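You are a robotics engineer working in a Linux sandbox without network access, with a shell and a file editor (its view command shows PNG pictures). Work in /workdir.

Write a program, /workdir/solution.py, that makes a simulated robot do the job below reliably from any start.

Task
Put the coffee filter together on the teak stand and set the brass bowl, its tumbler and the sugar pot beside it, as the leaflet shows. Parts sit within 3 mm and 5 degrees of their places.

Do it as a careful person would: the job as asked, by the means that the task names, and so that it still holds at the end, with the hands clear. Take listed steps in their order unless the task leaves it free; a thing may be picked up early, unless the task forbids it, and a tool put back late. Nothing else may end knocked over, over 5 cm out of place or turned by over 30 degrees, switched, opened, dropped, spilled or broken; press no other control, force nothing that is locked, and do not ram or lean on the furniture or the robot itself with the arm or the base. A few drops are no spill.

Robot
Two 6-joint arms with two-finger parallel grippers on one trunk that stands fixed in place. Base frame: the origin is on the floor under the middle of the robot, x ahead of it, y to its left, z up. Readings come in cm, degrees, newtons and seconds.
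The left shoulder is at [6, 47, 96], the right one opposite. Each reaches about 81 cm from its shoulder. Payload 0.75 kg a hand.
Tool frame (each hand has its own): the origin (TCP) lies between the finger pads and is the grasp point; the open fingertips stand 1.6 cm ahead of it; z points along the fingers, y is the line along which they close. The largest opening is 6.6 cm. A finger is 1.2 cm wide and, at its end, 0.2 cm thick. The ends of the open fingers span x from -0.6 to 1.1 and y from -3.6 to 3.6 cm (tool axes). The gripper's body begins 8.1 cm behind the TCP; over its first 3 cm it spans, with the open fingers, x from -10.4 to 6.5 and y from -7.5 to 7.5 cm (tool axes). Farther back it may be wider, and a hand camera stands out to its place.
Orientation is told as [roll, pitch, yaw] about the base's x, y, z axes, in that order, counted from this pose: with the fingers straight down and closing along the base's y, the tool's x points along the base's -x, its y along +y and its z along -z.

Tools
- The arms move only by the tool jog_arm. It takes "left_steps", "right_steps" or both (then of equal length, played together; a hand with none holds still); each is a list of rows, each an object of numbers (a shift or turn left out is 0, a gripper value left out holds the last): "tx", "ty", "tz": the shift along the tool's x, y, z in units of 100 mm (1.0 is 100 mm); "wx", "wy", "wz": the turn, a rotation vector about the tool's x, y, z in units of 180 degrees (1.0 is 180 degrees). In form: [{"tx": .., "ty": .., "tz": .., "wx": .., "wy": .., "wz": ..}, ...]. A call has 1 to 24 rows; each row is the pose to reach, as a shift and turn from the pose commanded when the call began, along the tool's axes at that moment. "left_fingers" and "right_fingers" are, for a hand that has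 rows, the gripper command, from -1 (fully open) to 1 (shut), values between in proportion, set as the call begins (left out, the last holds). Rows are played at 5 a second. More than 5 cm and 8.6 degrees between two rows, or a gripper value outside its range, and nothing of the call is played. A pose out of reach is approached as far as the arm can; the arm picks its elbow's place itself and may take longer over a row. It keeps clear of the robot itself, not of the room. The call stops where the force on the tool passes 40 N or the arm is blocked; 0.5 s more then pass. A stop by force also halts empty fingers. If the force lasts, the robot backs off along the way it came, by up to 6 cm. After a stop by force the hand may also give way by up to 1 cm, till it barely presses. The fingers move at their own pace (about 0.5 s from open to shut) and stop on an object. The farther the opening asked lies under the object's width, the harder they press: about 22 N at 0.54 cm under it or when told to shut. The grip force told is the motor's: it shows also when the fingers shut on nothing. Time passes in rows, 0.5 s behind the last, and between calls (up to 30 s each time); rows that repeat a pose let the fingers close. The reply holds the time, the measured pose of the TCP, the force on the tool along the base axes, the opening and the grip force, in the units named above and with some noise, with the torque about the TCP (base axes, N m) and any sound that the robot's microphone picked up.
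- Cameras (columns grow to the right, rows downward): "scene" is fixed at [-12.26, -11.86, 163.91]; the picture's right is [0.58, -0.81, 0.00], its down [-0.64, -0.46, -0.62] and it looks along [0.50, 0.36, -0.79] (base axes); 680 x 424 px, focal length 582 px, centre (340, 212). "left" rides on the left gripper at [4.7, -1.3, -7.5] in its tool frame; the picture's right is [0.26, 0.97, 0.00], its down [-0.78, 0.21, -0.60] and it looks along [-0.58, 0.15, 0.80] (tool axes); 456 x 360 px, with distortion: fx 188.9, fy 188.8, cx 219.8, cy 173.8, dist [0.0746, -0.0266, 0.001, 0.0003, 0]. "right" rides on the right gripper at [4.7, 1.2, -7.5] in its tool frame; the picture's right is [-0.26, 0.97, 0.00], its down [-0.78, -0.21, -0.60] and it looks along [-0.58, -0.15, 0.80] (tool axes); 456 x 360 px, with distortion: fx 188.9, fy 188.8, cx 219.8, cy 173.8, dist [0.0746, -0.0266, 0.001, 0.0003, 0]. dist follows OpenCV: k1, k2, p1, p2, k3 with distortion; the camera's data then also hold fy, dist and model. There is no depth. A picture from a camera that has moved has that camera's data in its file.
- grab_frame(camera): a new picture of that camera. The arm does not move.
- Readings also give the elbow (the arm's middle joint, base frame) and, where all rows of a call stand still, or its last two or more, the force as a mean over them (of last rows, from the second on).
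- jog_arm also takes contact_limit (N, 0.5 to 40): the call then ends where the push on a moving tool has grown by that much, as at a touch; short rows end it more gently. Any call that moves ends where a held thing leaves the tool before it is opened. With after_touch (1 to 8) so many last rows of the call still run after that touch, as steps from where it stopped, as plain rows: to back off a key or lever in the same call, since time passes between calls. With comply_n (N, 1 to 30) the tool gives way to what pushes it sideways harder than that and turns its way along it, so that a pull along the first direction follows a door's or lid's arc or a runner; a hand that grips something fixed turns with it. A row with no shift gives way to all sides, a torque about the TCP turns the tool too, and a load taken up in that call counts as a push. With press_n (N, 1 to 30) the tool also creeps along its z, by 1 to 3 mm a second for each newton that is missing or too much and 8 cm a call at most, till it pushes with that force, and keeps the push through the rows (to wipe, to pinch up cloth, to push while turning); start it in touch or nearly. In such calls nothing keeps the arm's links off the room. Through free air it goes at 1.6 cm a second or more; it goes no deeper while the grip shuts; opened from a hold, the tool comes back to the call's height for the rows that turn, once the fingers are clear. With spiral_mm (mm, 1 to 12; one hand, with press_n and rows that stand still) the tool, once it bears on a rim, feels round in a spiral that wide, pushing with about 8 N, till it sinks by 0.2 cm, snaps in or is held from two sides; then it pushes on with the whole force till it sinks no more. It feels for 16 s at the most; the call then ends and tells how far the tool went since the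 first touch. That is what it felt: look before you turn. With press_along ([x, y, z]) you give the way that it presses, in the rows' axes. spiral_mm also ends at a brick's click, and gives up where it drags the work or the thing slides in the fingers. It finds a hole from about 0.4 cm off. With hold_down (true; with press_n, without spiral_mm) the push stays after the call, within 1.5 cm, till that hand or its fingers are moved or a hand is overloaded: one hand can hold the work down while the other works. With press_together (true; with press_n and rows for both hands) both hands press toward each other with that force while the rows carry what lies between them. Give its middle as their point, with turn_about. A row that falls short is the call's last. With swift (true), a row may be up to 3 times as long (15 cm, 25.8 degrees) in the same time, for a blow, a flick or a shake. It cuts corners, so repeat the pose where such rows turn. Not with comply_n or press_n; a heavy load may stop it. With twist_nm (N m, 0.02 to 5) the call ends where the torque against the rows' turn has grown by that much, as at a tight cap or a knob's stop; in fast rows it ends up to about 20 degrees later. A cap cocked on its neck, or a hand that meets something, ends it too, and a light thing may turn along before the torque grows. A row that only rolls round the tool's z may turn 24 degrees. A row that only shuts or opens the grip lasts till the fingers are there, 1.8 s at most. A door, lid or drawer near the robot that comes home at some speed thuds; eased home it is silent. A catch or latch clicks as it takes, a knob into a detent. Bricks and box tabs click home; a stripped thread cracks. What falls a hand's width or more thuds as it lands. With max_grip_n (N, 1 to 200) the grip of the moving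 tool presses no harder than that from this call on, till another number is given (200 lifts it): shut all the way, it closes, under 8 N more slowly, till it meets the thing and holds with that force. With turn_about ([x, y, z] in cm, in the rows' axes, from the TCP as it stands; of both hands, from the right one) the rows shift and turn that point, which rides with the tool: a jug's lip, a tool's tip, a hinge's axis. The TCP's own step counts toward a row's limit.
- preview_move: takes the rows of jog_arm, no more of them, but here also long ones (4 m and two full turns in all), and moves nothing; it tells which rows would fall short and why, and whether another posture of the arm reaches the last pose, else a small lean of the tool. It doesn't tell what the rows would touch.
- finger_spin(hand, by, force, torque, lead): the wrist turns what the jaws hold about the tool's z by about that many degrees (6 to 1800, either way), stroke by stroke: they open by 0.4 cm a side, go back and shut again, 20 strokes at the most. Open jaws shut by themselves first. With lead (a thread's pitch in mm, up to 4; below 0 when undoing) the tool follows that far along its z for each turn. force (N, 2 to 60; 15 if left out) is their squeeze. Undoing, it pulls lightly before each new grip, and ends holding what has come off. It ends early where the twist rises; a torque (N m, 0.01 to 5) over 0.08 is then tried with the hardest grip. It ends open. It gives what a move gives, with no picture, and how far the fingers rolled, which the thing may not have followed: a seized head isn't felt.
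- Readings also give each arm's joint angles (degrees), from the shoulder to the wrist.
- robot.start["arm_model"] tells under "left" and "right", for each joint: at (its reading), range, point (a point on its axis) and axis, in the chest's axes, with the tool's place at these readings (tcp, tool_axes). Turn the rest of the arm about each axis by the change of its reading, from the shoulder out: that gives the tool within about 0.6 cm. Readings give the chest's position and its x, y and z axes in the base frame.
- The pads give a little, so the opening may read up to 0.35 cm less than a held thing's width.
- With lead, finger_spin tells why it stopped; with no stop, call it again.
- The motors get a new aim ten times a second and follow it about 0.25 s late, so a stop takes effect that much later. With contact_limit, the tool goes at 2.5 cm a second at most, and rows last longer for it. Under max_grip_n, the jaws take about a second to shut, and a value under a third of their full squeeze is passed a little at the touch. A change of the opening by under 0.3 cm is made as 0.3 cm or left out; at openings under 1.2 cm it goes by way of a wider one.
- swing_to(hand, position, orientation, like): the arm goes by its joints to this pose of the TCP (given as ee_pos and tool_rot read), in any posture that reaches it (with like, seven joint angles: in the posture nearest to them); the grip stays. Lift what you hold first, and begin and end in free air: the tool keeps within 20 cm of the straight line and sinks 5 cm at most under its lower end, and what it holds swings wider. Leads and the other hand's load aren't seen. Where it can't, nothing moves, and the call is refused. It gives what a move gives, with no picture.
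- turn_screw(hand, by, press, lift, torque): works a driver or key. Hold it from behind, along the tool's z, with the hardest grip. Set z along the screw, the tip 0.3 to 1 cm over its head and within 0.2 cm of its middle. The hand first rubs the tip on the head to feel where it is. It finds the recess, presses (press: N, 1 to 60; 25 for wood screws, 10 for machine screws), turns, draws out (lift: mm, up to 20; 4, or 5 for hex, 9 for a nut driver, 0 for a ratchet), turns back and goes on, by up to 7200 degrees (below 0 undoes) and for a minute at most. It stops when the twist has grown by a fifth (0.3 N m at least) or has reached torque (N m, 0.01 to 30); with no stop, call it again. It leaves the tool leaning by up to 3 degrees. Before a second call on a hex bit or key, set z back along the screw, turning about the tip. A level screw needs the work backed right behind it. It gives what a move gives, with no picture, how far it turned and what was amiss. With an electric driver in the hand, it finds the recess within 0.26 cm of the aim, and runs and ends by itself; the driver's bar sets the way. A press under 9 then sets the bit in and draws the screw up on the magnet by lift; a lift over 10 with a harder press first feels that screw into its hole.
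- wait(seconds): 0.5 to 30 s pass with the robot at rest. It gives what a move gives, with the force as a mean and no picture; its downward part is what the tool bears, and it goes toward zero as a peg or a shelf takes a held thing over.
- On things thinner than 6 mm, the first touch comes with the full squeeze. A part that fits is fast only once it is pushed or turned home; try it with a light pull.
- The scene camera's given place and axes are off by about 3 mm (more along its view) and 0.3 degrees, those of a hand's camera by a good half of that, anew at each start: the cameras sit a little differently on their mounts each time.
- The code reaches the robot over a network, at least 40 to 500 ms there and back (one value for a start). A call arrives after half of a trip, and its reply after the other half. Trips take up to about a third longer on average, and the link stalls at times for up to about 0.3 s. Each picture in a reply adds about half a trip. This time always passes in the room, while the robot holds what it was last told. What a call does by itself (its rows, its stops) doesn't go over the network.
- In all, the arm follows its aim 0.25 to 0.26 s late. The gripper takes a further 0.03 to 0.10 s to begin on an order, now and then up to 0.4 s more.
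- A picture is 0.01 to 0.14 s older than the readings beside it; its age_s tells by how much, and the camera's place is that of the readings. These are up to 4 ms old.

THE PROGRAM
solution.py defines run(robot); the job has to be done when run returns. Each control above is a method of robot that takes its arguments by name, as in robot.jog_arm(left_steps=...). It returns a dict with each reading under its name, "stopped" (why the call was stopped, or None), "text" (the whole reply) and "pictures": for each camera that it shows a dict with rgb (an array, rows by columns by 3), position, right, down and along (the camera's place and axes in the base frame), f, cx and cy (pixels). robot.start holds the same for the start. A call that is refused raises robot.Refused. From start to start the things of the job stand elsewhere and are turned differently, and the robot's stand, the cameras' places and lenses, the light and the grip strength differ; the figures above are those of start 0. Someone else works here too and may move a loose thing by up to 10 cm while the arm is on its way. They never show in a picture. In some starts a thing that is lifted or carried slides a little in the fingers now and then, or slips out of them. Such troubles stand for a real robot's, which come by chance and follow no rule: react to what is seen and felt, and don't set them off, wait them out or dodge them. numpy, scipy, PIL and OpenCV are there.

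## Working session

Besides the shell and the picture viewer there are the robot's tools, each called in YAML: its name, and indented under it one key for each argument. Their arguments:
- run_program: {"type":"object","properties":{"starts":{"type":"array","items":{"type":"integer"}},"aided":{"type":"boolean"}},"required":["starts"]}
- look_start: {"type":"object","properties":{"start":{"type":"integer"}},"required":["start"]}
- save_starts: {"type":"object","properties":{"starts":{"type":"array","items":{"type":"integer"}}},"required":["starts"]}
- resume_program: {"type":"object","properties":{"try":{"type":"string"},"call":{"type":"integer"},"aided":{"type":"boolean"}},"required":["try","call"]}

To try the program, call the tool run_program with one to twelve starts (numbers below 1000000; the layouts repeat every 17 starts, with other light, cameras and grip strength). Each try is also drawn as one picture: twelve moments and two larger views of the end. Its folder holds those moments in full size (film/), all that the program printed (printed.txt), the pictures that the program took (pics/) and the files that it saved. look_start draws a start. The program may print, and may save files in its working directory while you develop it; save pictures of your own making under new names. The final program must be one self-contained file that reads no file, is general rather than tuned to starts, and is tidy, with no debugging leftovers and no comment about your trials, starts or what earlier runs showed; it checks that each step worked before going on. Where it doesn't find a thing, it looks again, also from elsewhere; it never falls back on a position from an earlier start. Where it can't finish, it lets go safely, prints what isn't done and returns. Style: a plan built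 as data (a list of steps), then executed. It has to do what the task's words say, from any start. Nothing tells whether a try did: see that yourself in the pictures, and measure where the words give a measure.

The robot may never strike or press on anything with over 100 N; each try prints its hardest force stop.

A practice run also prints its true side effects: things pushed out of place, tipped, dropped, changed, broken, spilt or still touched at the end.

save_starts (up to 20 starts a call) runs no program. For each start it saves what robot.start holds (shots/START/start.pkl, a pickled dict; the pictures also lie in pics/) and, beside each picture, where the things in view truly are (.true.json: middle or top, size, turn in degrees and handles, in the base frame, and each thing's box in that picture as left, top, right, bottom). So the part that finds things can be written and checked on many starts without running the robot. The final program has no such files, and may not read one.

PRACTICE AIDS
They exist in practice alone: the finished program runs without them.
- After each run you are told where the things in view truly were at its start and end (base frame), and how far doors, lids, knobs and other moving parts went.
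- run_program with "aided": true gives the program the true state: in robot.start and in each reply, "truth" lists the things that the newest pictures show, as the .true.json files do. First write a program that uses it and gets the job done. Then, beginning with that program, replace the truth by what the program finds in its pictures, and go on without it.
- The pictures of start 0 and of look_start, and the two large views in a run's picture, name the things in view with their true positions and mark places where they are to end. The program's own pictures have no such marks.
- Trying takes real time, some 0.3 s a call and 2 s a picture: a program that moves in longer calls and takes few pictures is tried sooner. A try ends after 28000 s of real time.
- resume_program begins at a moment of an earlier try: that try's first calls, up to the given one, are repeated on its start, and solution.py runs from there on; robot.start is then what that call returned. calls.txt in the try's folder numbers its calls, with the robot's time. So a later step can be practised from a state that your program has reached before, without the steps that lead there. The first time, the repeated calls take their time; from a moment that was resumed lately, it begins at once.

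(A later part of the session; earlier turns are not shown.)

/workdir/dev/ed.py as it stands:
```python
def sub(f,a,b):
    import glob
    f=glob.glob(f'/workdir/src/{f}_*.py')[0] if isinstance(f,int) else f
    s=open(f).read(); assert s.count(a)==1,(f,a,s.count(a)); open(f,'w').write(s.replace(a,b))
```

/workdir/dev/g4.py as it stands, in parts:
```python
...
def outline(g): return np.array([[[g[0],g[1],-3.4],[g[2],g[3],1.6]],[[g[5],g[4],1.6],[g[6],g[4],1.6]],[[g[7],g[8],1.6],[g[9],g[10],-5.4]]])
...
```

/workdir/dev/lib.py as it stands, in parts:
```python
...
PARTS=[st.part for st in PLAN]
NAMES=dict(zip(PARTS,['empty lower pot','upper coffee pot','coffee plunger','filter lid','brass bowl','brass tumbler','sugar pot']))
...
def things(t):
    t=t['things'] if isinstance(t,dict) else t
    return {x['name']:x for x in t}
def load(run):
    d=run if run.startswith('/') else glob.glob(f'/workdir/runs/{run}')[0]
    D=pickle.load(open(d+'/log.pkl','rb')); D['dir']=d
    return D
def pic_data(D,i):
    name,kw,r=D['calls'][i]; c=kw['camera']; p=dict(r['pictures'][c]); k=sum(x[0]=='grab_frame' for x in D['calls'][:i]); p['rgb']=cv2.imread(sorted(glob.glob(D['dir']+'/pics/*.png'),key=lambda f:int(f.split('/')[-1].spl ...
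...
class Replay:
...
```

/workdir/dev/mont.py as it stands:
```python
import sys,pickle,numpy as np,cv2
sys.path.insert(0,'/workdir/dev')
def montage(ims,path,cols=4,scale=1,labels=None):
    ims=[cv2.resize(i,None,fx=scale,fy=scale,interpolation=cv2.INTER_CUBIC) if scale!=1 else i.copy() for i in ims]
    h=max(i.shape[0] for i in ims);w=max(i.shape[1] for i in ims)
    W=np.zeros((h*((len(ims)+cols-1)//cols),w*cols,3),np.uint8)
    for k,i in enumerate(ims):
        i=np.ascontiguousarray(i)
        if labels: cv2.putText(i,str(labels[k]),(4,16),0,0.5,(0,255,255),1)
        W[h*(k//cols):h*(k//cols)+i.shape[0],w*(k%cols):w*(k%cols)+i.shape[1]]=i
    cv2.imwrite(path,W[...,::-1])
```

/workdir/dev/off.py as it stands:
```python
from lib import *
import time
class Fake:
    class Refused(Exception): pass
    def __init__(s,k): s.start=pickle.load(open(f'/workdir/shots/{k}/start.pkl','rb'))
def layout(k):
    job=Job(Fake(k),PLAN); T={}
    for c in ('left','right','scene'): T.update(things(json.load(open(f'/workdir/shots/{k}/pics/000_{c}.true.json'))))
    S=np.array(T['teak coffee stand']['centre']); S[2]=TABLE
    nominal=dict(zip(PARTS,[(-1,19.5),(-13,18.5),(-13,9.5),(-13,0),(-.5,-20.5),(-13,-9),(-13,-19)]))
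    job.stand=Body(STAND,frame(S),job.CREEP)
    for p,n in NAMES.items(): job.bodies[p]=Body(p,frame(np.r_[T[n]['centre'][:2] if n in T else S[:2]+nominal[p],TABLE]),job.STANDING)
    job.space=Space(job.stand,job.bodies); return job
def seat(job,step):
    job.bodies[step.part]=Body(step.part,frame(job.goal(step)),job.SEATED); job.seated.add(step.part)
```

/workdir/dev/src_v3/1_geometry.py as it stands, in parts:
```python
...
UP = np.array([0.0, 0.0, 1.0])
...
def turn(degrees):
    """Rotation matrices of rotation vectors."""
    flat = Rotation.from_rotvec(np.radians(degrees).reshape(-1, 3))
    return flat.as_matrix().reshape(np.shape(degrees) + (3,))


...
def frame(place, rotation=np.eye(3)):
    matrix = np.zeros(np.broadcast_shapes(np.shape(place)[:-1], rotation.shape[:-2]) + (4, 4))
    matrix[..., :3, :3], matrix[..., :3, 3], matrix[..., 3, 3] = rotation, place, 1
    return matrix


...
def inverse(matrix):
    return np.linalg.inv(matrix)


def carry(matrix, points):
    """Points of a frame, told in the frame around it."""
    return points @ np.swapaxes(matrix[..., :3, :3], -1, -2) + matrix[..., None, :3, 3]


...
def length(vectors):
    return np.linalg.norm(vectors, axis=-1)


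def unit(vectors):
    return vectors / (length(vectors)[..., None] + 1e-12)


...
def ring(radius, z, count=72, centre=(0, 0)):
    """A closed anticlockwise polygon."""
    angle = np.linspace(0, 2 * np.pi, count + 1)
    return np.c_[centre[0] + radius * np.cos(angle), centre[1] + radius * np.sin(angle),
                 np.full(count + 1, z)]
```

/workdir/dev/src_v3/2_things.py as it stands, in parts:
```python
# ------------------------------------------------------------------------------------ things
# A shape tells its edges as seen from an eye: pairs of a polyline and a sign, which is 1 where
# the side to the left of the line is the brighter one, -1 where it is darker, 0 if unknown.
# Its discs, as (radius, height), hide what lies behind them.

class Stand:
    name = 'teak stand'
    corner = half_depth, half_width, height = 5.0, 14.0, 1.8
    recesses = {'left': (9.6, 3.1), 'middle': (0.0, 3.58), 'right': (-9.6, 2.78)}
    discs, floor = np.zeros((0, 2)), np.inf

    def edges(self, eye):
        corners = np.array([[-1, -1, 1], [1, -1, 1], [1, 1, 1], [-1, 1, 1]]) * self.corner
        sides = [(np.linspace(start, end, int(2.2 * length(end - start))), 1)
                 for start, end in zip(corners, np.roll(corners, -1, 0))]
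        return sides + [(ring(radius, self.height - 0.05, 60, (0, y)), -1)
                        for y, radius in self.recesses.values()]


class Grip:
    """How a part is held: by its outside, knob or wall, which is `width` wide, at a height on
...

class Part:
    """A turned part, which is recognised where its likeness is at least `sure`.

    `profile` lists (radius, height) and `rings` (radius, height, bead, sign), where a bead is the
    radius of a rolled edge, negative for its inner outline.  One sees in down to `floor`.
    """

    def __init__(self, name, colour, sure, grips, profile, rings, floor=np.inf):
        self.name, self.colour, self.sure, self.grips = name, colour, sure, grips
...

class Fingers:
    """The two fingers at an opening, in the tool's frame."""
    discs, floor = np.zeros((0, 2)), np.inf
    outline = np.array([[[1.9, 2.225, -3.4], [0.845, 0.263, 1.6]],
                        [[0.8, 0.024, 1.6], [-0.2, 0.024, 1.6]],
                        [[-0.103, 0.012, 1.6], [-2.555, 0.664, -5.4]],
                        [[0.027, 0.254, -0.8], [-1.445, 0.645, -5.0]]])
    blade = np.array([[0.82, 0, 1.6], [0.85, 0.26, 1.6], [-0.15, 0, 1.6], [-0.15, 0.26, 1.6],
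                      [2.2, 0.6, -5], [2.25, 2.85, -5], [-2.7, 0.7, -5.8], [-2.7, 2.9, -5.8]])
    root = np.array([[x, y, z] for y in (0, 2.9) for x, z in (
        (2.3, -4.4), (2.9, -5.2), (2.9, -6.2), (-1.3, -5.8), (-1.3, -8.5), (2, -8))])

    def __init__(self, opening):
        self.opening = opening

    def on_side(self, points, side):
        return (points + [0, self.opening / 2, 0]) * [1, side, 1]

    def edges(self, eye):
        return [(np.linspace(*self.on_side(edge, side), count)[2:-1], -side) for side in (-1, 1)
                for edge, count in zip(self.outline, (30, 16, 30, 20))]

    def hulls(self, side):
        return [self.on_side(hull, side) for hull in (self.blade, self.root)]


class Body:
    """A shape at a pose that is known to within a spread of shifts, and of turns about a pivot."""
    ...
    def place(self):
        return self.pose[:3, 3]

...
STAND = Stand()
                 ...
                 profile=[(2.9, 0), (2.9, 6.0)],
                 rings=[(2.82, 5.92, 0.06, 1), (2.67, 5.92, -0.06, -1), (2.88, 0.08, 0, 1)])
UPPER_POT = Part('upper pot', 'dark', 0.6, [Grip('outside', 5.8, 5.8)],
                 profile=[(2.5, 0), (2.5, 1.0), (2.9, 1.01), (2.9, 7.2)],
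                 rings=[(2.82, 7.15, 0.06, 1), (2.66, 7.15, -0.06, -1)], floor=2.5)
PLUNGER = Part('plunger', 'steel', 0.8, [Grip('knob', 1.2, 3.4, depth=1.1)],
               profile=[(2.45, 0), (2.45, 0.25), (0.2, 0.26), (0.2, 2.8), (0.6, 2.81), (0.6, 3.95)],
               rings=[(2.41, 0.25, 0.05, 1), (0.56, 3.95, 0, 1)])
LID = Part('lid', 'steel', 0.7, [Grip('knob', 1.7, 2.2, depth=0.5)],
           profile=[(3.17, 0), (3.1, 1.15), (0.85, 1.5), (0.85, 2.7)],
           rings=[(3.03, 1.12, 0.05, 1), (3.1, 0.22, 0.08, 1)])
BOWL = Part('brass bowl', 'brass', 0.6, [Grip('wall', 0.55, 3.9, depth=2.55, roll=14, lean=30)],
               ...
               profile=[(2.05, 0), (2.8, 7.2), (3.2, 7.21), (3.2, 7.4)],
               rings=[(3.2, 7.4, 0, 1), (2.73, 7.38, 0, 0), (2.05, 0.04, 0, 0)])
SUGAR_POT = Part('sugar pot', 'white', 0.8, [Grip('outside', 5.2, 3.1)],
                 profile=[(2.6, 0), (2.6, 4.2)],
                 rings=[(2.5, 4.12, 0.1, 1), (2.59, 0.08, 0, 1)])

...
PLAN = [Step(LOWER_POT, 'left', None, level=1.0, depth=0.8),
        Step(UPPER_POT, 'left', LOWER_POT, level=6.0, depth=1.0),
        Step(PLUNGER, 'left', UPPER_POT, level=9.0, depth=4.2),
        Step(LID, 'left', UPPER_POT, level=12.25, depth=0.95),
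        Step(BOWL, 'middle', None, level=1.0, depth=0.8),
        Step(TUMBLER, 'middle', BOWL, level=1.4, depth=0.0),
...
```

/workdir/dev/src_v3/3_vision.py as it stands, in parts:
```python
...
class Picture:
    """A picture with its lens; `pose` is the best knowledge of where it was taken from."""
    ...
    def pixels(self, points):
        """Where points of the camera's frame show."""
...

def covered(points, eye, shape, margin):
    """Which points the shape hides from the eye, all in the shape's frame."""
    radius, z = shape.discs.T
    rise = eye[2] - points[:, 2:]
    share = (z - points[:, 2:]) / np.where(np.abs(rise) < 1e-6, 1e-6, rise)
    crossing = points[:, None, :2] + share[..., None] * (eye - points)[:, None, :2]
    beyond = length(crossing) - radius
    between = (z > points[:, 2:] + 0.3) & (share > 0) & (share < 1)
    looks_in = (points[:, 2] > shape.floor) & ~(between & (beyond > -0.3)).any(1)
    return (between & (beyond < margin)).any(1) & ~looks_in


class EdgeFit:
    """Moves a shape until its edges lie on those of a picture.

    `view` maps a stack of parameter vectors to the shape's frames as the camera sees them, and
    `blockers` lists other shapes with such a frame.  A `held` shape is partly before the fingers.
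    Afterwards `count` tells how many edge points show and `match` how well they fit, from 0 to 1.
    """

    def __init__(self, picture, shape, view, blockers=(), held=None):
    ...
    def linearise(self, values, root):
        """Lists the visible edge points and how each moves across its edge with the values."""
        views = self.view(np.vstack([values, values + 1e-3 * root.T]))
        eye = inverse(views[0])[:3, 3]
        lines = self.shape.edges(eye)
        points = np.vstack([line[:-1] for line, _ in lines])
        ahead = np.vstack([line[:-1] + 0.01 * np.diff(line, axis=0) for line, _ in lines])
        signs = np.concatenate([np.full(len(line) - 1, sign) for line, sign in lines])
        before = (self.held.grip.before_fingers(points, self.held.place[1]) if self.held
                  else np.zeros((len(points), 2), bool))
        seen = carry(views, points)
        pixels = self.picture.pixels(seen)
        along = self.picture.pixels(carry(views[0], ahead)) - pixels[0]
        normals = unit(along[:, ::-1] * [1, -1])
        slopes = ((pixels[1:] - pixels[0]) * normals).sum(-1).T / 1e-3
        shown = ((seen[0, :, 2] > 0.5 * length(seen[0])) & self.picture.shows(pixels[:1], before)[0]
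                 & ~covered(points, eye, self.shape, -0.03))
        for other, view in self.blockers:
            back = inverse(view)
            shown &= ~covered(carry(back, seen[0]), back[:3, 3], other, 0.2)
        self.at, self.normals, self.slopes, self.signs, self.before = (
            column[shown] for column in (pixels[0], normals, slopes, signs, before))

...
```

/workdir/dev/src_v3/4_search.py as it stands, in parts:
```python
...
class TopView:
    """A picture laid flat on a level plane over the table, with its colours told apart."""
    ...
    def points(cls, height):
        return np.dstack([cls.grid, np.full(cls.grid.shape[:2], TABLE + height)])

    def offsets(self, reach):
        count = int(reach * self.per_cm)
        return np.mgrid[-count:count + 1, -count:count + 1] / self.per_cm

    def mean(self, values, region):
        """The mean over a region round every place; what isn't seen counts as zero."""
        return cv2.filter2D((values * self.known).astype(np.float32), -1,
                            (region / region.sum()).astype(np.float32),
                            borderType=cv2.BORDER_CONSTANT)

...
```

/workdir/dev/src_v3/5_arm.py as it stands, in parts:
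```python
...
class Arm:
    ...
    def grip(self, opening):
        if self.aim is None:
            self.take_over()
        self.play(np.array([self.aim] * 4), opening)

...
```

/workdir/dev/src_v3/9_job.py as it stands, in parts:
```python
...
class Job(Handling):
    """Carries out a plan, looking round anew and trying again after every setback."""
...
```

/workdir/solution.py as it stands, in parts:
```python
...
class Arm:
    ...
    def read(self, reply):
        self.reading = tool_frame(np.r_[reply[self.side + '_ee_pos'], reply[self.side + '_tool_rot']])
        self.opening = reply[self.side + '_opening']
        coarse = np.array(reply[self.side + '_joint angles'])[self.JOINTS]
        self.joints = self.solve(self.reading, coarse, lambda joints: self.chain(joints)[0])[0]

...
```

View /workdir/pics/crop.png

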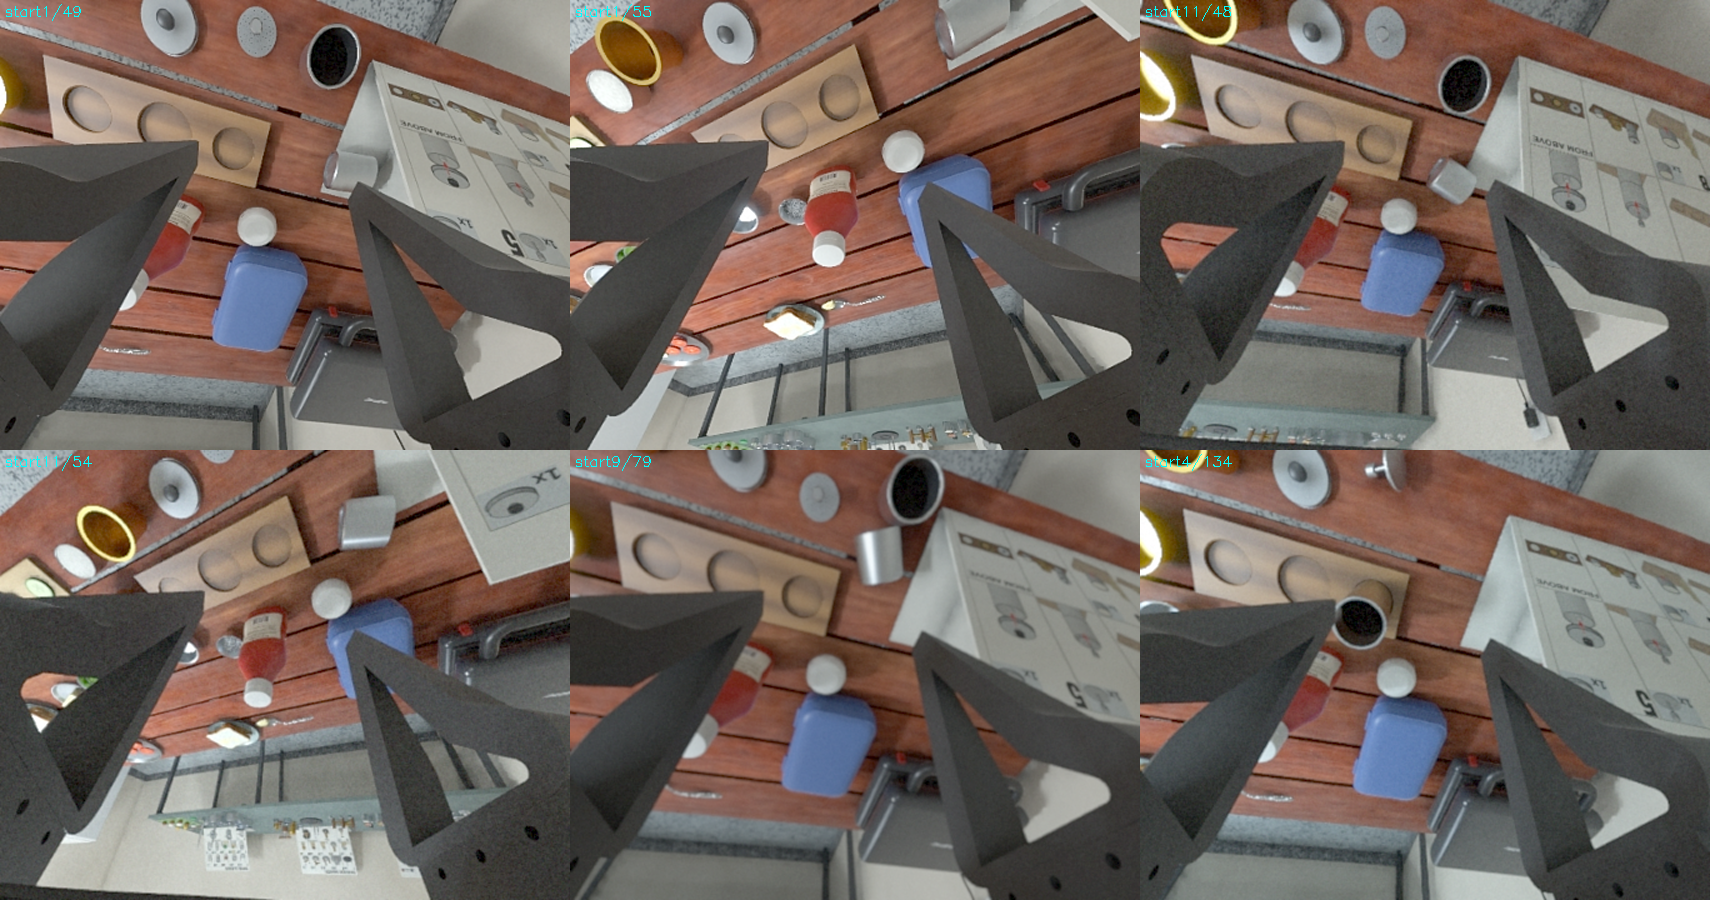

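```bash
cd /workdir/dev && export OMP_NUM_THREADS=1 OPENBLAS_NUM_THREADS=1 && cat > around.py <<'EOF'
"""python around.py NAME size run/from-to ... : crops around the true place"""
from lib import *
name,size=sys.argv[1],float(sys.argv[2]); ims=[]; labels=[]
for a in sys.argv[3:]:
    r,a=a.split('/'); D=load(r); lo,hi=map(int,a.split('-'))
    for i in range(lo,hi+1):
        n,kw,x=D['calls'][i-1]
        if n!='grab_frame': continue
        t=[v for k,v in things(x.get('truth') or []).items() if name in k and k in NAMES.values()]
        if not t: continue
        p=Picture(pic_data(D,i-1)); c=carry(inverse(p.pose),np.array([t[0]['centre']]))
        u=p.pixels(c)[0]; h=size*p.focal[0]/c[0,2]
        if not (0<u[0]<456 and 0<u[1]<360): continue
        s=130/h; M=np.array([[s,0,130-s*u[0]],[0,s,130-s*u[1]]])
        ims.append(cv2.warpAffine(((p.rgb/255.)**.6*255).astype('uint8'),M,(260,260),flags=cv2.INTER_CUBIC)); labels.append(f"{r[4:]}/{i}")
montage(ims[:30],'/workdir/pics/crop.png',cols=6,labels=labels[:30])
EOF
python around.py lower 8 020_start6/40-67 020_start2/40-70 020_start9/67-92 020_start11/35-61 020_start1/35-55
```

```text
(no output)
```

View /workdir/pics/crop.png

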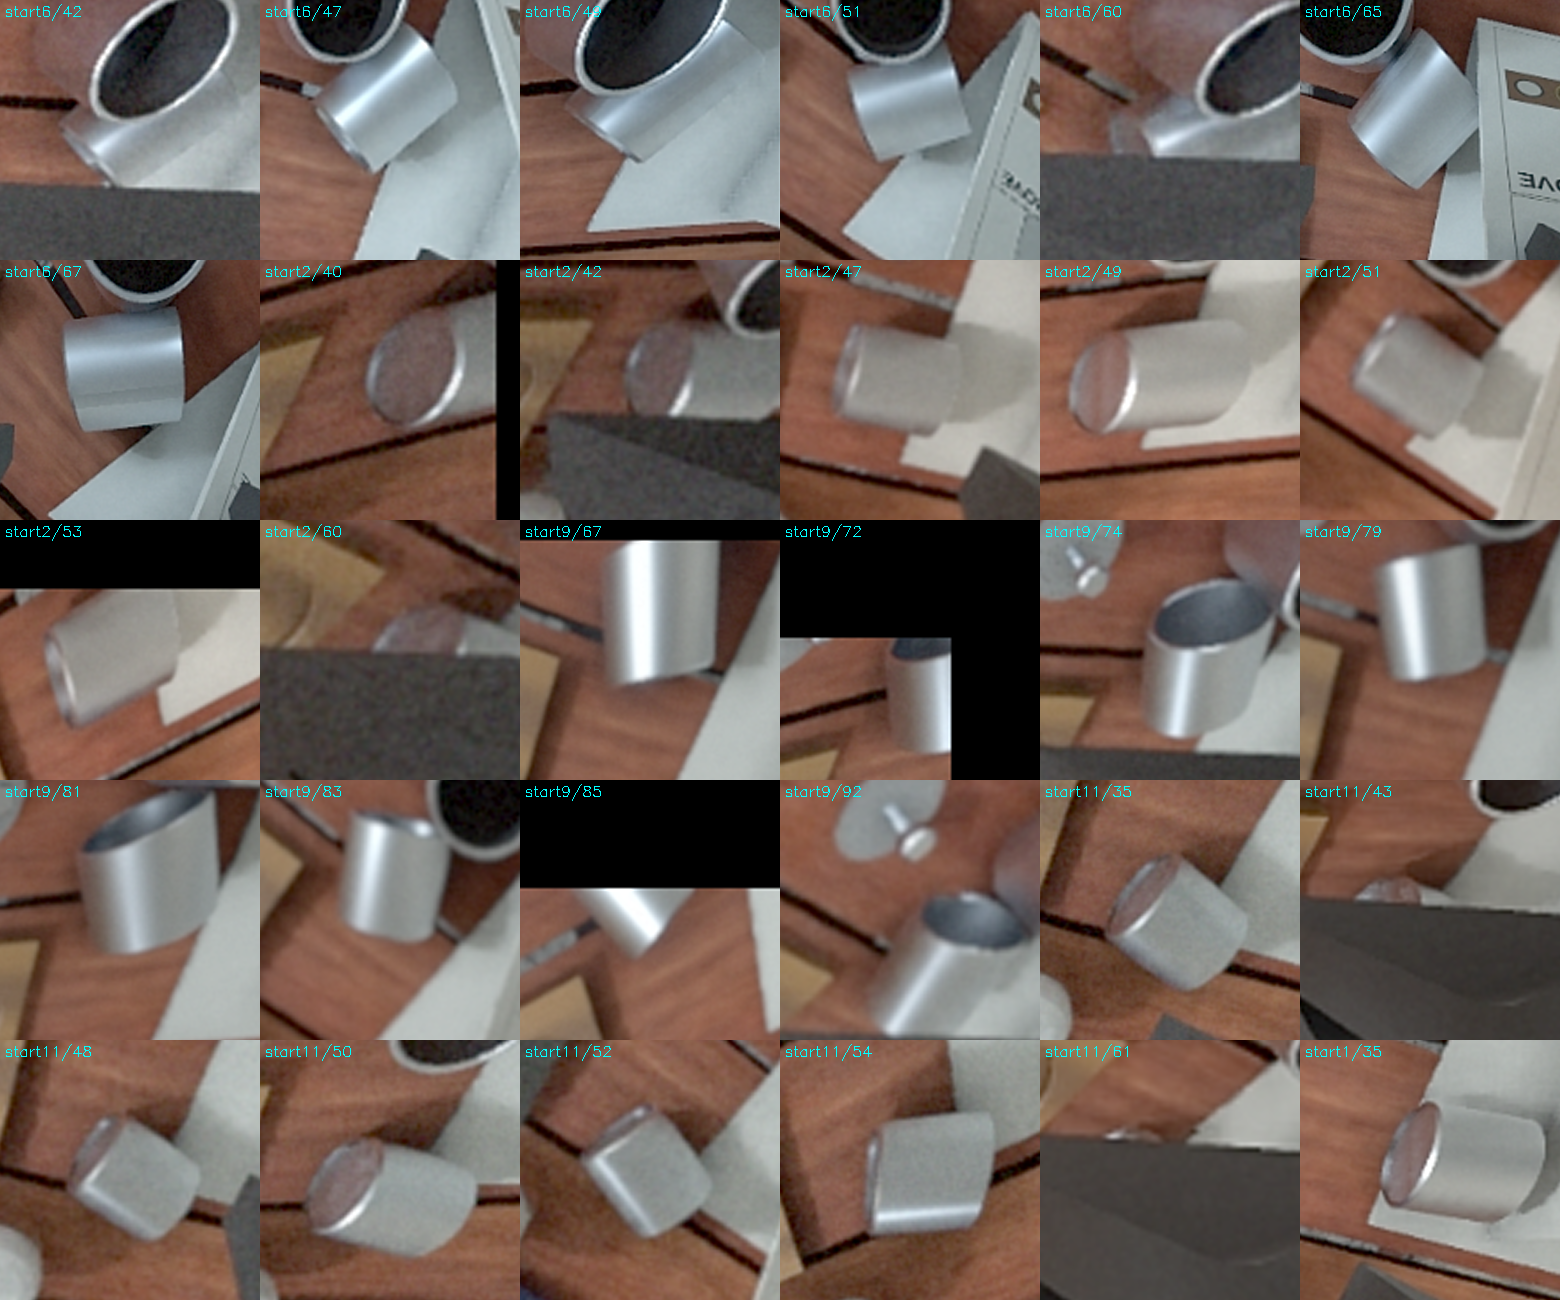

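```bash
cd /workdir/dev && export OMP_NUM_THREADS=1 OPENBLAS_NUM_THREADS=1 && sed -i 's/^name,size=.*/size=float(sys.argv[1]); ims=[]; labels=[]/; s/for a in sys.argv\[3:\]:/for a in sys.argv[2:]:/; s#    r,a=a.split(./.); D#    name,r,a=a.split("/"); D#' around.py && python around.py 8 upper/020_start8/71-98 sugar/015_start11/205-220 tumbler/020_start2/180-208 plunger/020_start4/120-138 tumbler/020_start6/173-198
```

```text
(no output)
```

View /workdir/pics/crop.png

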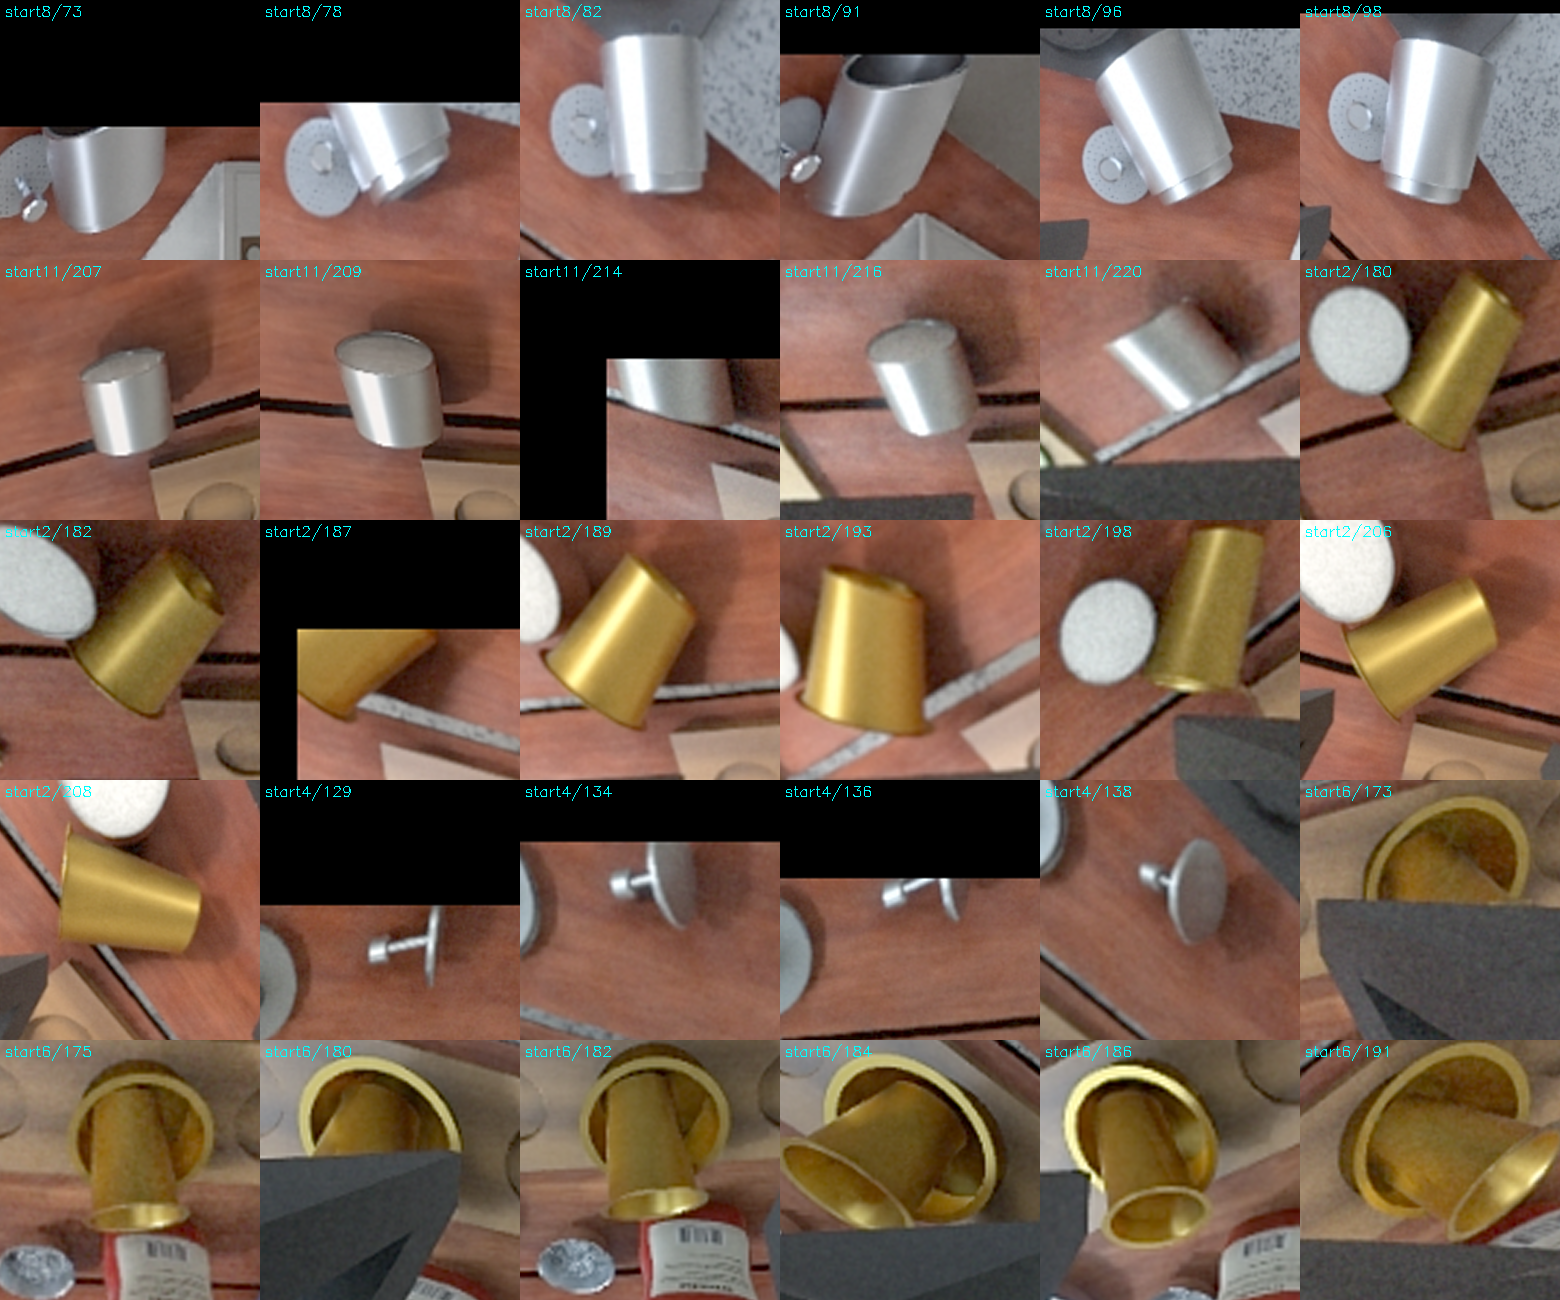

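```bash
cd /workdir/dev && export OMP_NUM_THREADS=1 OPENBLAS_NUM_THREADS=1 && mkdir -p fallen && cat > dumpf.py <<'EOF'
"""python dumpf.py RUN...: replays with the run's own code and saves each survey that missed a part"""
from lib import *
import os,io,contextlib
for run in sys.argv[1:]:
    R=Replay(run); ns={'__name__':'x'}; exec(open(R.D['dir']+'/solution.py').read(),ns)
    W=ns['Workplace']; rec=W.recognise; last={}
    def recognise(self,pictures,parts):
        out=rec(self,pictures,parts); T={}
        for n,k,r in R.D['calls'][max(0,R.i-40):R.i]: T.update(things(r.get('truth') or []))
        bad=[p.name for p in parts if T.get(NAMES[[q for q in PARTS if q.name==p.name][0]],{}).get('tilt',0)>25]
        if bad:
            key=id(pictures); last.setdefault(key,[R.i,pictures])
            pickle.dump(dict(pictures=[dict(vars(p),tone=None,rgb=p.rgb.astype('uint8')) for p in pictures],stand=self.stand.pose,bodies={p.name:b.pose for p,b in self.bodies.items()},seated=[p.name for p in self.seated],parts=[p.name for p in parts],missing=[p.name for p in out],bad=bad,truth=T,start=run),open(f'fallen/{run}_{last[key][0]}.pkl','wb'))
            print(run,R.i,len(pictures),'bad',bad,'missing',[p.name for p in out],file=sys.stderr)
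        return out
    W.recognise=recognise
    log=ns['_Log'](R); ns['_LOG'].append(log)
    try:
        with contextlib.redirect_stdout(io.StringIO()): ns['_run'](log)
    except End as e: print(run,e)
EOF
(python dumpf.py 020_start1 020_start11 020_start9 020_start6 015_start11 > /tmp/a.txt 2>&1 &) ; python dumpf.py 020_start2 020_start8 020_start4 016_start111 2>&1 | tail -40; sleep 5; cat /tmp/a.txt; ls fallen
```

```text
020_start2 49 4 bad ['lower pot'] missing ['lower pot']
020_start2 53 6 bad ['lower pot'] missing ['lower pot']
020_start2 60 8 bad ['lower pot'] missing ['lower pot']
020_start2 189 4 bad ['brass tumbler'] missing ['brass tumbler']
020_start2 193 6 bad ['brass tumbler'] missing ['brass tumbler']
020_start2 200 8 bad ['brass tumbler'] missing ['brass tumbler']
020_start8 80 4 bad ['upper pot'] missing ['upper pot']
020_start8 84 6 bad ['upper pot'] missing ['upper pot']
020_start8 91 8 bad ['upper pot'] missing ['upper pot']
020_start4 136 4 bad ['plunger'] missing ['plunger']
020_start4 140 6 bad ['plunger'] missing ['plunger']
020_start4 147 8 bad ['plunger'] missing ['plunger']
020_start4 168 4 bad ['plunger'] missing ['plunger']
020_start4 172 6 bad ['plunger'] missing ['plunger']
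020_start4 179 8 bad ['plunger'] missing ['plunger']
020_start4 200 4 bad ['plunger'] missing ['plunger']
020_start4 204 6 bad ['plunger'] missing ['plunger']
020_start4 211 8 bad ['plunger'] missing ['plunger']
Traceback (most recent call last):
  File "/workdir/dev/dumpf.py", line 17, in <module>
    log=ns['_Log'](R); ns['_LOG'].append(log)
                       ~~^^^^^^^^
KeyError: '_LOG'
020_start1 51 4 bad ['lower pot'] missing ['lower pot']
020_start1 55 6 bad ['lower pot'] missing ['lower pot']
020_start1 62 8 bad ['lower pot'] missing ['lower pot']
020_start1 84 4 bad ['lower pot'] missing ['lower pot']
020_start1 88 6 bad ['lower pot'] missing ['lower pot']
020_start1 95 8 bad ['lower pot'] missing ['lower pot']
020_start1 117 4 bad ['lower pot'] missing ['lower pot']
020_start1 121 6 bad ['lower pot'] missing ['lower pot']
020_start1 128 8 bad ['lower pot'] missing ['lower pot']
020_start11 50 4 bad ['lower pot'] missing ['lower pot']
020_start11 54 6 bad ['lower pot'] missing ['lower pot']
020_start11 61 8 bad ['lower pot'] missing ['lower pot']
020_start11 81 4 bad ['lower pot'] missing ['lower pot']
020_start11 85 6 bad ['lower pot'] missing ['lower pot']
020_start11 92 8 bad ['lower pot'] missing ['lower pot']
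020_start11 112 4 bad ['lower pot'] missing ['lower pot']
020_start11 116 6 bad ['lower pot'] missing ['lower pot']
020_start11 123 8 bad ['lower pot'] missing ['lower pot']
020_start9 81 4 bad ['lower pot'] missing ['lower pot']
020_start11_112.pkl
020_start11_50.pkl
020_start11_81.pkl
020_start1_117.pkl
020_start1_51.pkl
020_start1_84.pkl
020_start2_189.pkl
020_start2_49.pkl
020_start4_136.pkl
020_start4_168.pkl
020_start4_200.pkl
020_start8_80.pkl
020_start9_81.pkl
```

```bash
cd /workdir/dev && export OMP_NUM_THREADS=1 OPENBLAS_NUM_THREADS=1 && sed -i "s/ns\['_LOG'\].append(log)/ns.get('_LOG',[]).append(log)/" dumpf.py && python dumpf.py 016_start111 2>&1 | tail -5; sleep 45; tail -12 /tmp/a.txt; python dumpf.py 015_start11 2>&1 | tail -5; ls fallen
```

```text
016_start111 203 6 bad ['upper pot'] missing ['upper pot']
016_start111 210 8 bad ['upper pot'] missing ['upper pot']
016_start111 230 4 bad ['upper pot'] missing ['upper pot']
016_start111 234 6 bad ['upper pot'] missing ['upper pot']
016_start111 241 8 bad ['upper pot'] missing ['upper pot']
020_start9 122 8 bad ['lower pot'] missing ['lower pot']
020_start6 49 4 bad ['lower pot'] missing ['lower pot']
020_start6 53 6 bad ['lower pot'] missing ['lower pot']
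020_start6 60 8 bad ['lower pot'] missing ['lower pot']
020_start6 182 4 bad ['brass tumbler'] missing ['brass tumbler']
020_start6 186 6 bad ['brass tumbler'] missing ['brass tumbler']
020_start6 193 8 bad ['brass tumbler'] missing ['brass tumbler']
Traceback (most recent call last):
  File "/workdir/dev/dumpf.py", line 17, in <module>
    log=ns['_Log'](R); ns.get('_LOG',[]).append(log)
                       ^^^^^^^^^^
KeyError: '_LOG'
015_start11 295 6 bad ['sugar pot'] missing ['sugar pot']
015_start11 302 8 bad ['sugar pot'] missing ['sugar pot']
015_start11 316 4 bad ['sugar pot'] missing ['sugar pot']
015_start11 320 6 bad ['sugar pot'] missing ['sugar pot']
015_start11 327 8 bad ['sugar pot'] missing ['sugar pot']
015_start11_216.pkl
015_start11_241.pkl
015_start11_266.pkl
015_start11_291.pkl
015_start11_316.pkl
016_start111_106.pkl
016_start111_137.pkl
016_start111_168.pkl
016_start111_199.pkl
016_start111_230.pkl
020_start11_112.pkl
020_start11_50.pkl
020_start11_81.pkl
020_start1_117.pkl
020_start1_51.pkl
020_start1_84.pkl
020_start2_189.pkl
020_start2_49.pkl
020_start4_136.pkl
020_start4_168.pkl
020_start4_200.pkl
020_start6_182.pkl
020_start6_49.pkl
020_start8_80.pkl
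020_start9_111.pkl
020_start9_81.pkl
```

```bash
cd /workdir/dev && export OMP_NUM_THREADS=1 OPENBLAS_NUM_THREADS=1 && cat > /tmp/e.py <<'EOF'
import sys; sys.path.insert(0,'/workdir/dev')
from ed import sub
sub(2,'''# ------------------------------------------------------------------------------------ things
# A shape tells its edges as seen from an eye: pairs of a polyline and a sign, which is 1 where
# the side to the left of the line is the brighter one, -1 where it is darker, 0 if unknown.
# Its discs, as (radius, height), hide what lies behind them.

class Stand:
    name = 'teak stand'
    corner = half_depth, half_width, height = 5.0, 14.0, 1.8
    recesses = {'left': (9.6, 3.1), 'middle': (0.0, 3.58), 'right': (-9.6, 2.78)}
    discs, floor = np.zeros((0, 2)), np.inf
''','''# ------------------------------------------------------------------------------------ things

class Shape:
    """Something that can be fitted to a picture; eyes and points are told in its own frame."""

    def edges(self, eye):
        """Pairs of a polyline and a sign: 1 if it is brighter to its left, -1 if darker, or 0."""
        raise NotImplementedError

    def hides(self, points, eye, margin):
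        return np.zeros(len(points), bool)


class Stand(Shape):
    name = 'teak stand'
    corner = half_depth, half_width, height = 5.0, 14.0, 1.8
    recesses = {'left': (9.6, 3.1), 'middle': (0.0, 3.58), 'right': (-9.6, 2.78)}
''')
a=open('/workdir/src/2_things.py').read(); i=a.index('class Part:'); j=a.index('class Fingers:')
a=a[:i]+'''class Turned(Shape):
    """A round shape whose `profile` lists (radius, height), with its grips, the best first."""

    def __init__(self, name, colour, grips, profile):
        self.name, self.colour, self.grips = name, colour, grips
        self.profile = np.array(profile, float)
        self.radius, self.height = self.profile.max(0)
        self.hull = np.vstack([ring(radius, z, 8) for radius, z in profile])

    def tipped(self, tilt, axis):
        """Its frame when it is tilted about a level axis and just touches the level 0."""
        cos, sin = np.cos(np.radians(tilt)), np.sin(np.radians(tilt))
        return frame(UP * (self.profile @ [sin, -cos]).max(), turn(tilt * np.asarray(axis)))


class Part(Turned):
    """An upright part, which is recognised where its likeness is at least `sure`.

    `rings` lists (radius, height, bead, sign), where a bead is the radius of a rolled edge,
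    negative for its inner outline.  One sees in down to `floor`.  `lying` tells the tilt at which
    it comes to rest if it falls over, and how it is gripped then.
    """

    def __init__(self, name, colour, sure, grips, profile, rings, floor=np.inf, lying=None):
        super().__init__(name, colour, grips, profile)
        self.sure, self.rings, self.floor = sure, rings, floor
        self.toppled = lying and Toppled(self, *lying)
        self.discs = np.vstack([np.linspace(low, high, 2 + int(high[1] - low[1]))
                                for low, high in zip(profile, profile[1:])])

    def clearance(self, grip):
        """How far the hand must rise from a grip to be clear of the part."""
        return self.height - grip.height + grip.depth + 0.8

    def edges(self, eye):
        lines = []
        for radius, z, bead, sign in self.rings:
            line = ring(radius, z, int(12 + 22 * radius))
            outward = np.cross(np.cross(UP, line), eye - line)
            lines.append((line + bead * unit(outward), sign))
        return lines

    def hides(self, points, eye, margin):
        radius, z = self.discs.T
        rise = eye[2] - points[:, 2:]
        share = (z - points[:, 2:]) / np.where(np.abs(rise) < 1e-6, 1e-6, rise)
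        crossing = points[:, None, :2] + share[..., None] * (eye - points)[:, None, :2]
        beyond = length(crossing) - radius
        between = (z > points[:, 2:] + 0.3) & (share > 0) & (share < 1)
        looks_in = (points[:, 2] > self.floor) & ~(between & (beyond > -0.3)).any(1)
        return (between & (beyond < margin)).any(1) & ~looks_in


class Toppled(Turned):
    """A part that has fallen over, and shows its outline and the near halves of its rims."""

    def __init__(self, part, tilt, grip):
        super().__init__(part.name, 'brass' if part.colour == 'brass' else 'steel', [grip],
                         part.profile)
        self.tilt = tilt

    def clearance(self, grip):
        return grip.width / 2 + grip.depth + 0.8

    def edges(self, eye):
        lines = [ring(radius, z, int(6 + 15 * radius)) for radius, z in self.profile]
        for low, high in zip(self.profile, self.profile[1:]):
            (radius, z), (flare, rise) = low, high - low
            if rise > 0.5:
                wall = np.linspace(low, high, int(3 * rise) + 3)[1:]
                cos = np.clip((radius + flare / rise * (eye[2] - z)) / length(eye[:2]), -1, 1)
                for angle in np.arctan2(eye[1], eye[0]) + np.arccos(cos) * np.array([-1, 1]):
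                    lines.append(wall[:, [0, 0, 1]] * [np.cos(angle), np.sin(angle), 1])
        return [(line, 0) for line in lines]

    def hides(self, points, eye, margin):
        rays = points + np.multiply.outer(np.geomspace(0.1, 10, 40), unit(eye - points))
        radius = np.interp(rays[..., 2], *self.profile.T[::-1], left=-1, right=-1)
        return (length(rays[..., :2]) < radius + margin).any(0)


'''+a[j:]
open('/workdir/src/2_things.py','w').write(a)
sub(2,'''class Fingers:
    """The two fingers at an opening, in the tool's frame."""
    discs, floor = np.zeros((0, 2)), np.inf
''','''class Fingers(Shape):
    """The two fingers at an opening, in the tool's frame."""
''')
sub(2,'''(2.88, 0.08, 0, 1)])''','''(2.88, 0.08, 0, 1)],
                 lying=(90, Grip('outside', 5.8, 3.0)))''')
sub(2,'''(2.66, 7.15, -0.06, -1)], floor=2.5)''','''(2.66, 7.15, -0.06, -1)], floor=2.5,
                 lying=(90, Grip('outside', 5.8, 4.0)))''')
sub(2,'''(0.56, 3.95, 0, 1)])''','''(0.56, 3.95, 0, 1)],
               lying=(117, Grip('knob', 1.2, 3.4, depth=0.4)))''')
sub(2,'''(3.1, 0.22, 0.08, 1)])''','''(3.1, 0.22, 0.08, 1)],
           lying=(145, Grip('outside', 6.3, 0.5, depth=0.6)))''')
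sub(2,'''(2.05, 0.04, 0, 0)])''','''(2.05, 0.04, 0, 0)],
               lying=(81, Grip('outside', 5.0, 4.3)))''')
sub(2,'''(2.59, 0.08, 0, 1)])''','''(2.59, 0.08, 0, 1)],
                 lying=(90, Grip('outside', 5.2, 2.3)))''')
a=open('/workdir/src/3_vision.py').read(); i=a.index('def covered('); j=a.index('class EdgeFit:')
open('/workdir/src/3_vision.py','w').write(a[:i]+a[j:])
sub(3,"~covered(points, eye, self.shape, -0.03))","~self.shape.hides(points, eye, -0.03))")
sub(3,"~covered(carry(back, seen[0]), back[:3, 3], other, 0.2)","~other.hides(carry(back, seen[0]), back[:3, 3], 0.2)")
EOF
python /tmp/e.py && cat > fl.py <<'EOF'
from off import *
BY={p.name:p for p in PARTS}
def case(f):
    C=pickle.load(open(f,'rb')); job=Job(Fake(0),PLAN); job.stand=Body(STAND,C['stand'],job.CREEP)
    job.bodies={BY[n]:Body(BY[n],p,job.STANDING) for n,p in C['bodies'].items() if n not in C['missing']}
    job.seated={BY[n] for n in C['seated']}
    full=layout(int(C['start'].split('start')[1])%17); job.space=full.space; job.space.stand=job.stand; job.space.bodies=job.bodies
    pics=[]
    for d in C['pictures']:
        p=Picture.__new__(Picture); vars(p).update(d); p.rgb=p.rgb.astype(np.float32); p.tone=cv2.GaussianBlur(np.sqrt(p.rgb+4),(0,0),.6); pics.append(p)
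    part=BY[C['bad'][0]]; t=C['truth'][NAMES[part]]
    centre=np.array(t['centre'])+np.r_[job.stand.place[:2]-full.stand.place[:2],0]
    return job,pics,part,centre,t
EOF
python - <<'EOF'
from fl import *
seen=set(); ims=[]; labels=[]
for f in sorted(glob.glob('fallen/*')):
    key=f.rsplit('_',1)[0]; job,pics,part,centre,t=case(f)
    if (key,part) in seen: continue
    seen.add((key,part)); print(f,part.name,t)
    sh=part.toppled; h=carry(sh.tipped(sh.tilt,[0,1,0]),np.array([[0,0,sh.height/2]]))[0,2]
    sc=0; share=0
    for p in pics:
        v=TopView(p,h); d=np.hypot(*v.offsets(6.5)); c=v.colours[sh.colour]
        sc=sc+v.mean(c,d<2)-.6*v.mean(c,(d>4.5)&(d<6)); share=share+v.mean(1,d<2)
    m=sc/np.maximum(share+.1,1)
    im=cv2.cvtColor((np.clip(m,0,1)*255).astype('uint8'),cv2.COLOR_GRAY2RGB)
    cell=lambda p:(int((p[1]+50)*3),int((p[0]-12)*3))
    for b in job.bodies.values(): cv2.circle(im,cell(b.place),int(3*b.shape.radius),(0,0,255),1)
    cv2.circle(im,cell(centre),12,(255,0,0),1); cv2.polylines(im,[np.array([cell(q) for q in carry(job.stand.pose,np.array([[-5,-14,0],[5,-14,0],[5,14,0],[-5,14,0.]]))])],True,(0,255,0))
    ims.append(cv2.resize(im,None,fx=1.4,fy=1.4)); labels.append(key[7:]+part.name)
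montage(ims,'/workdir/pics/crop.png',cols=3,labels=labels)
EOF
```

```text
fallen/015_start11_216.pkl sugar pot {'name': 'sugar pot', 'centre': [45.8, -12.1, 78.6], 'size': [5.2, 5.2, 4.2], 'yaw': -91.0, 'tilt': 90, 'foot_top_z': [75.9, 81.3]}
fallen/016_start111_106.pkl upper pot {'name': 'upper coffee pot', 'centre': [35.5, 32.3, 78.9], 'size': [5.8, 5.8, 7.2], 'yaw': 89.0, 'tilt': 90, 'foot_top_z': [75.4, 82.5]}
fallen/020_start11_112.pkl lower pot {'name': 'empty lower pot', 'centre': [57.5, 24.8, 79.0], 'size': [5.8, 5.8, 6.0], 'yaw': -118.0, 'tilt': 87, 'foot_top_z': [76.0, 82.1]}
fallen/020_start1_117.pkl lower pot {'name': 'empty lower pot', 'centre': [49.2, 44.6, 79.2], 'size': [5.8, 5.8, 6.0], 'yaw': 2.0, 'tilt': 89, 'foot_top_z': [75.7, 82.6]}
fallen/020_start2_189.pkl brass tumbler {'name': 'brass tumbler', 'centre': [40.0, 3.0, 78.6], 'size': [6.4, 6.4, 7.4], 'yaw': 33.0, 'tilt': 81, 'foot_top_z': [73.6, 83.7]}
fallen/020_start2_49.pkl lower pot {'name': 'empty lower pot', 'centre': [48.3, 39.3, 78.9], 'size': [5.8, 5.8, 6.0], 'yaw': -180.0, 'tilt': 90, 'foot_top_z': [74.8, 83.0]}
fallen/020_start4_136.pkl plunger {'name': 'coffee plunger', 'centre': [30.1, 10.4, 77.4], 'size': [4.9, 4.9, 4.0], 'yaw': 11.0, 'tilt': 117, 'foot_top_z': [73.8, 81.1]}
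fallen/020_start6_182.pkl brass tumbler {'name': 'brass tumbler', 'centre': [46.5, 1.8, 81.5], 'size': [6.4, 6.4, 7.4], 'yaw': -49.0, 'tilt': 35, 'foot_top_z': [75.9, 87.1]}
fallen/020_start6_49.pkl lower pot {'name': 'empty lower pot', 'centre': [38.0, 24.8, 78.9], 'size': [5.8, 5.8, 6.0], 'yaw': -124.0, 'tilt': 90, 'foot_top_z': [74.9, 82.9]}
fallen/020_start8_80.pkl upper pot {'name': 'upper coffee pot', 'centre': [27.8, 26.1, 78.9], 'size': [5.8, 5.8, 7.2], 'yaw': -51.0, 'tilt': 91, 'foot_top_z': [74.8, 82.9]}
fallen/020_start9_111.pkl lower pot {'name': 'empty lower pot', 'centre': [37.3, 30.8, 78.9], 'size': [5.8, 5.8, 6.0], 'yaw': -63.0, 'tilt': 90, 'foot_top_z': [75.0, 82.8]}
```

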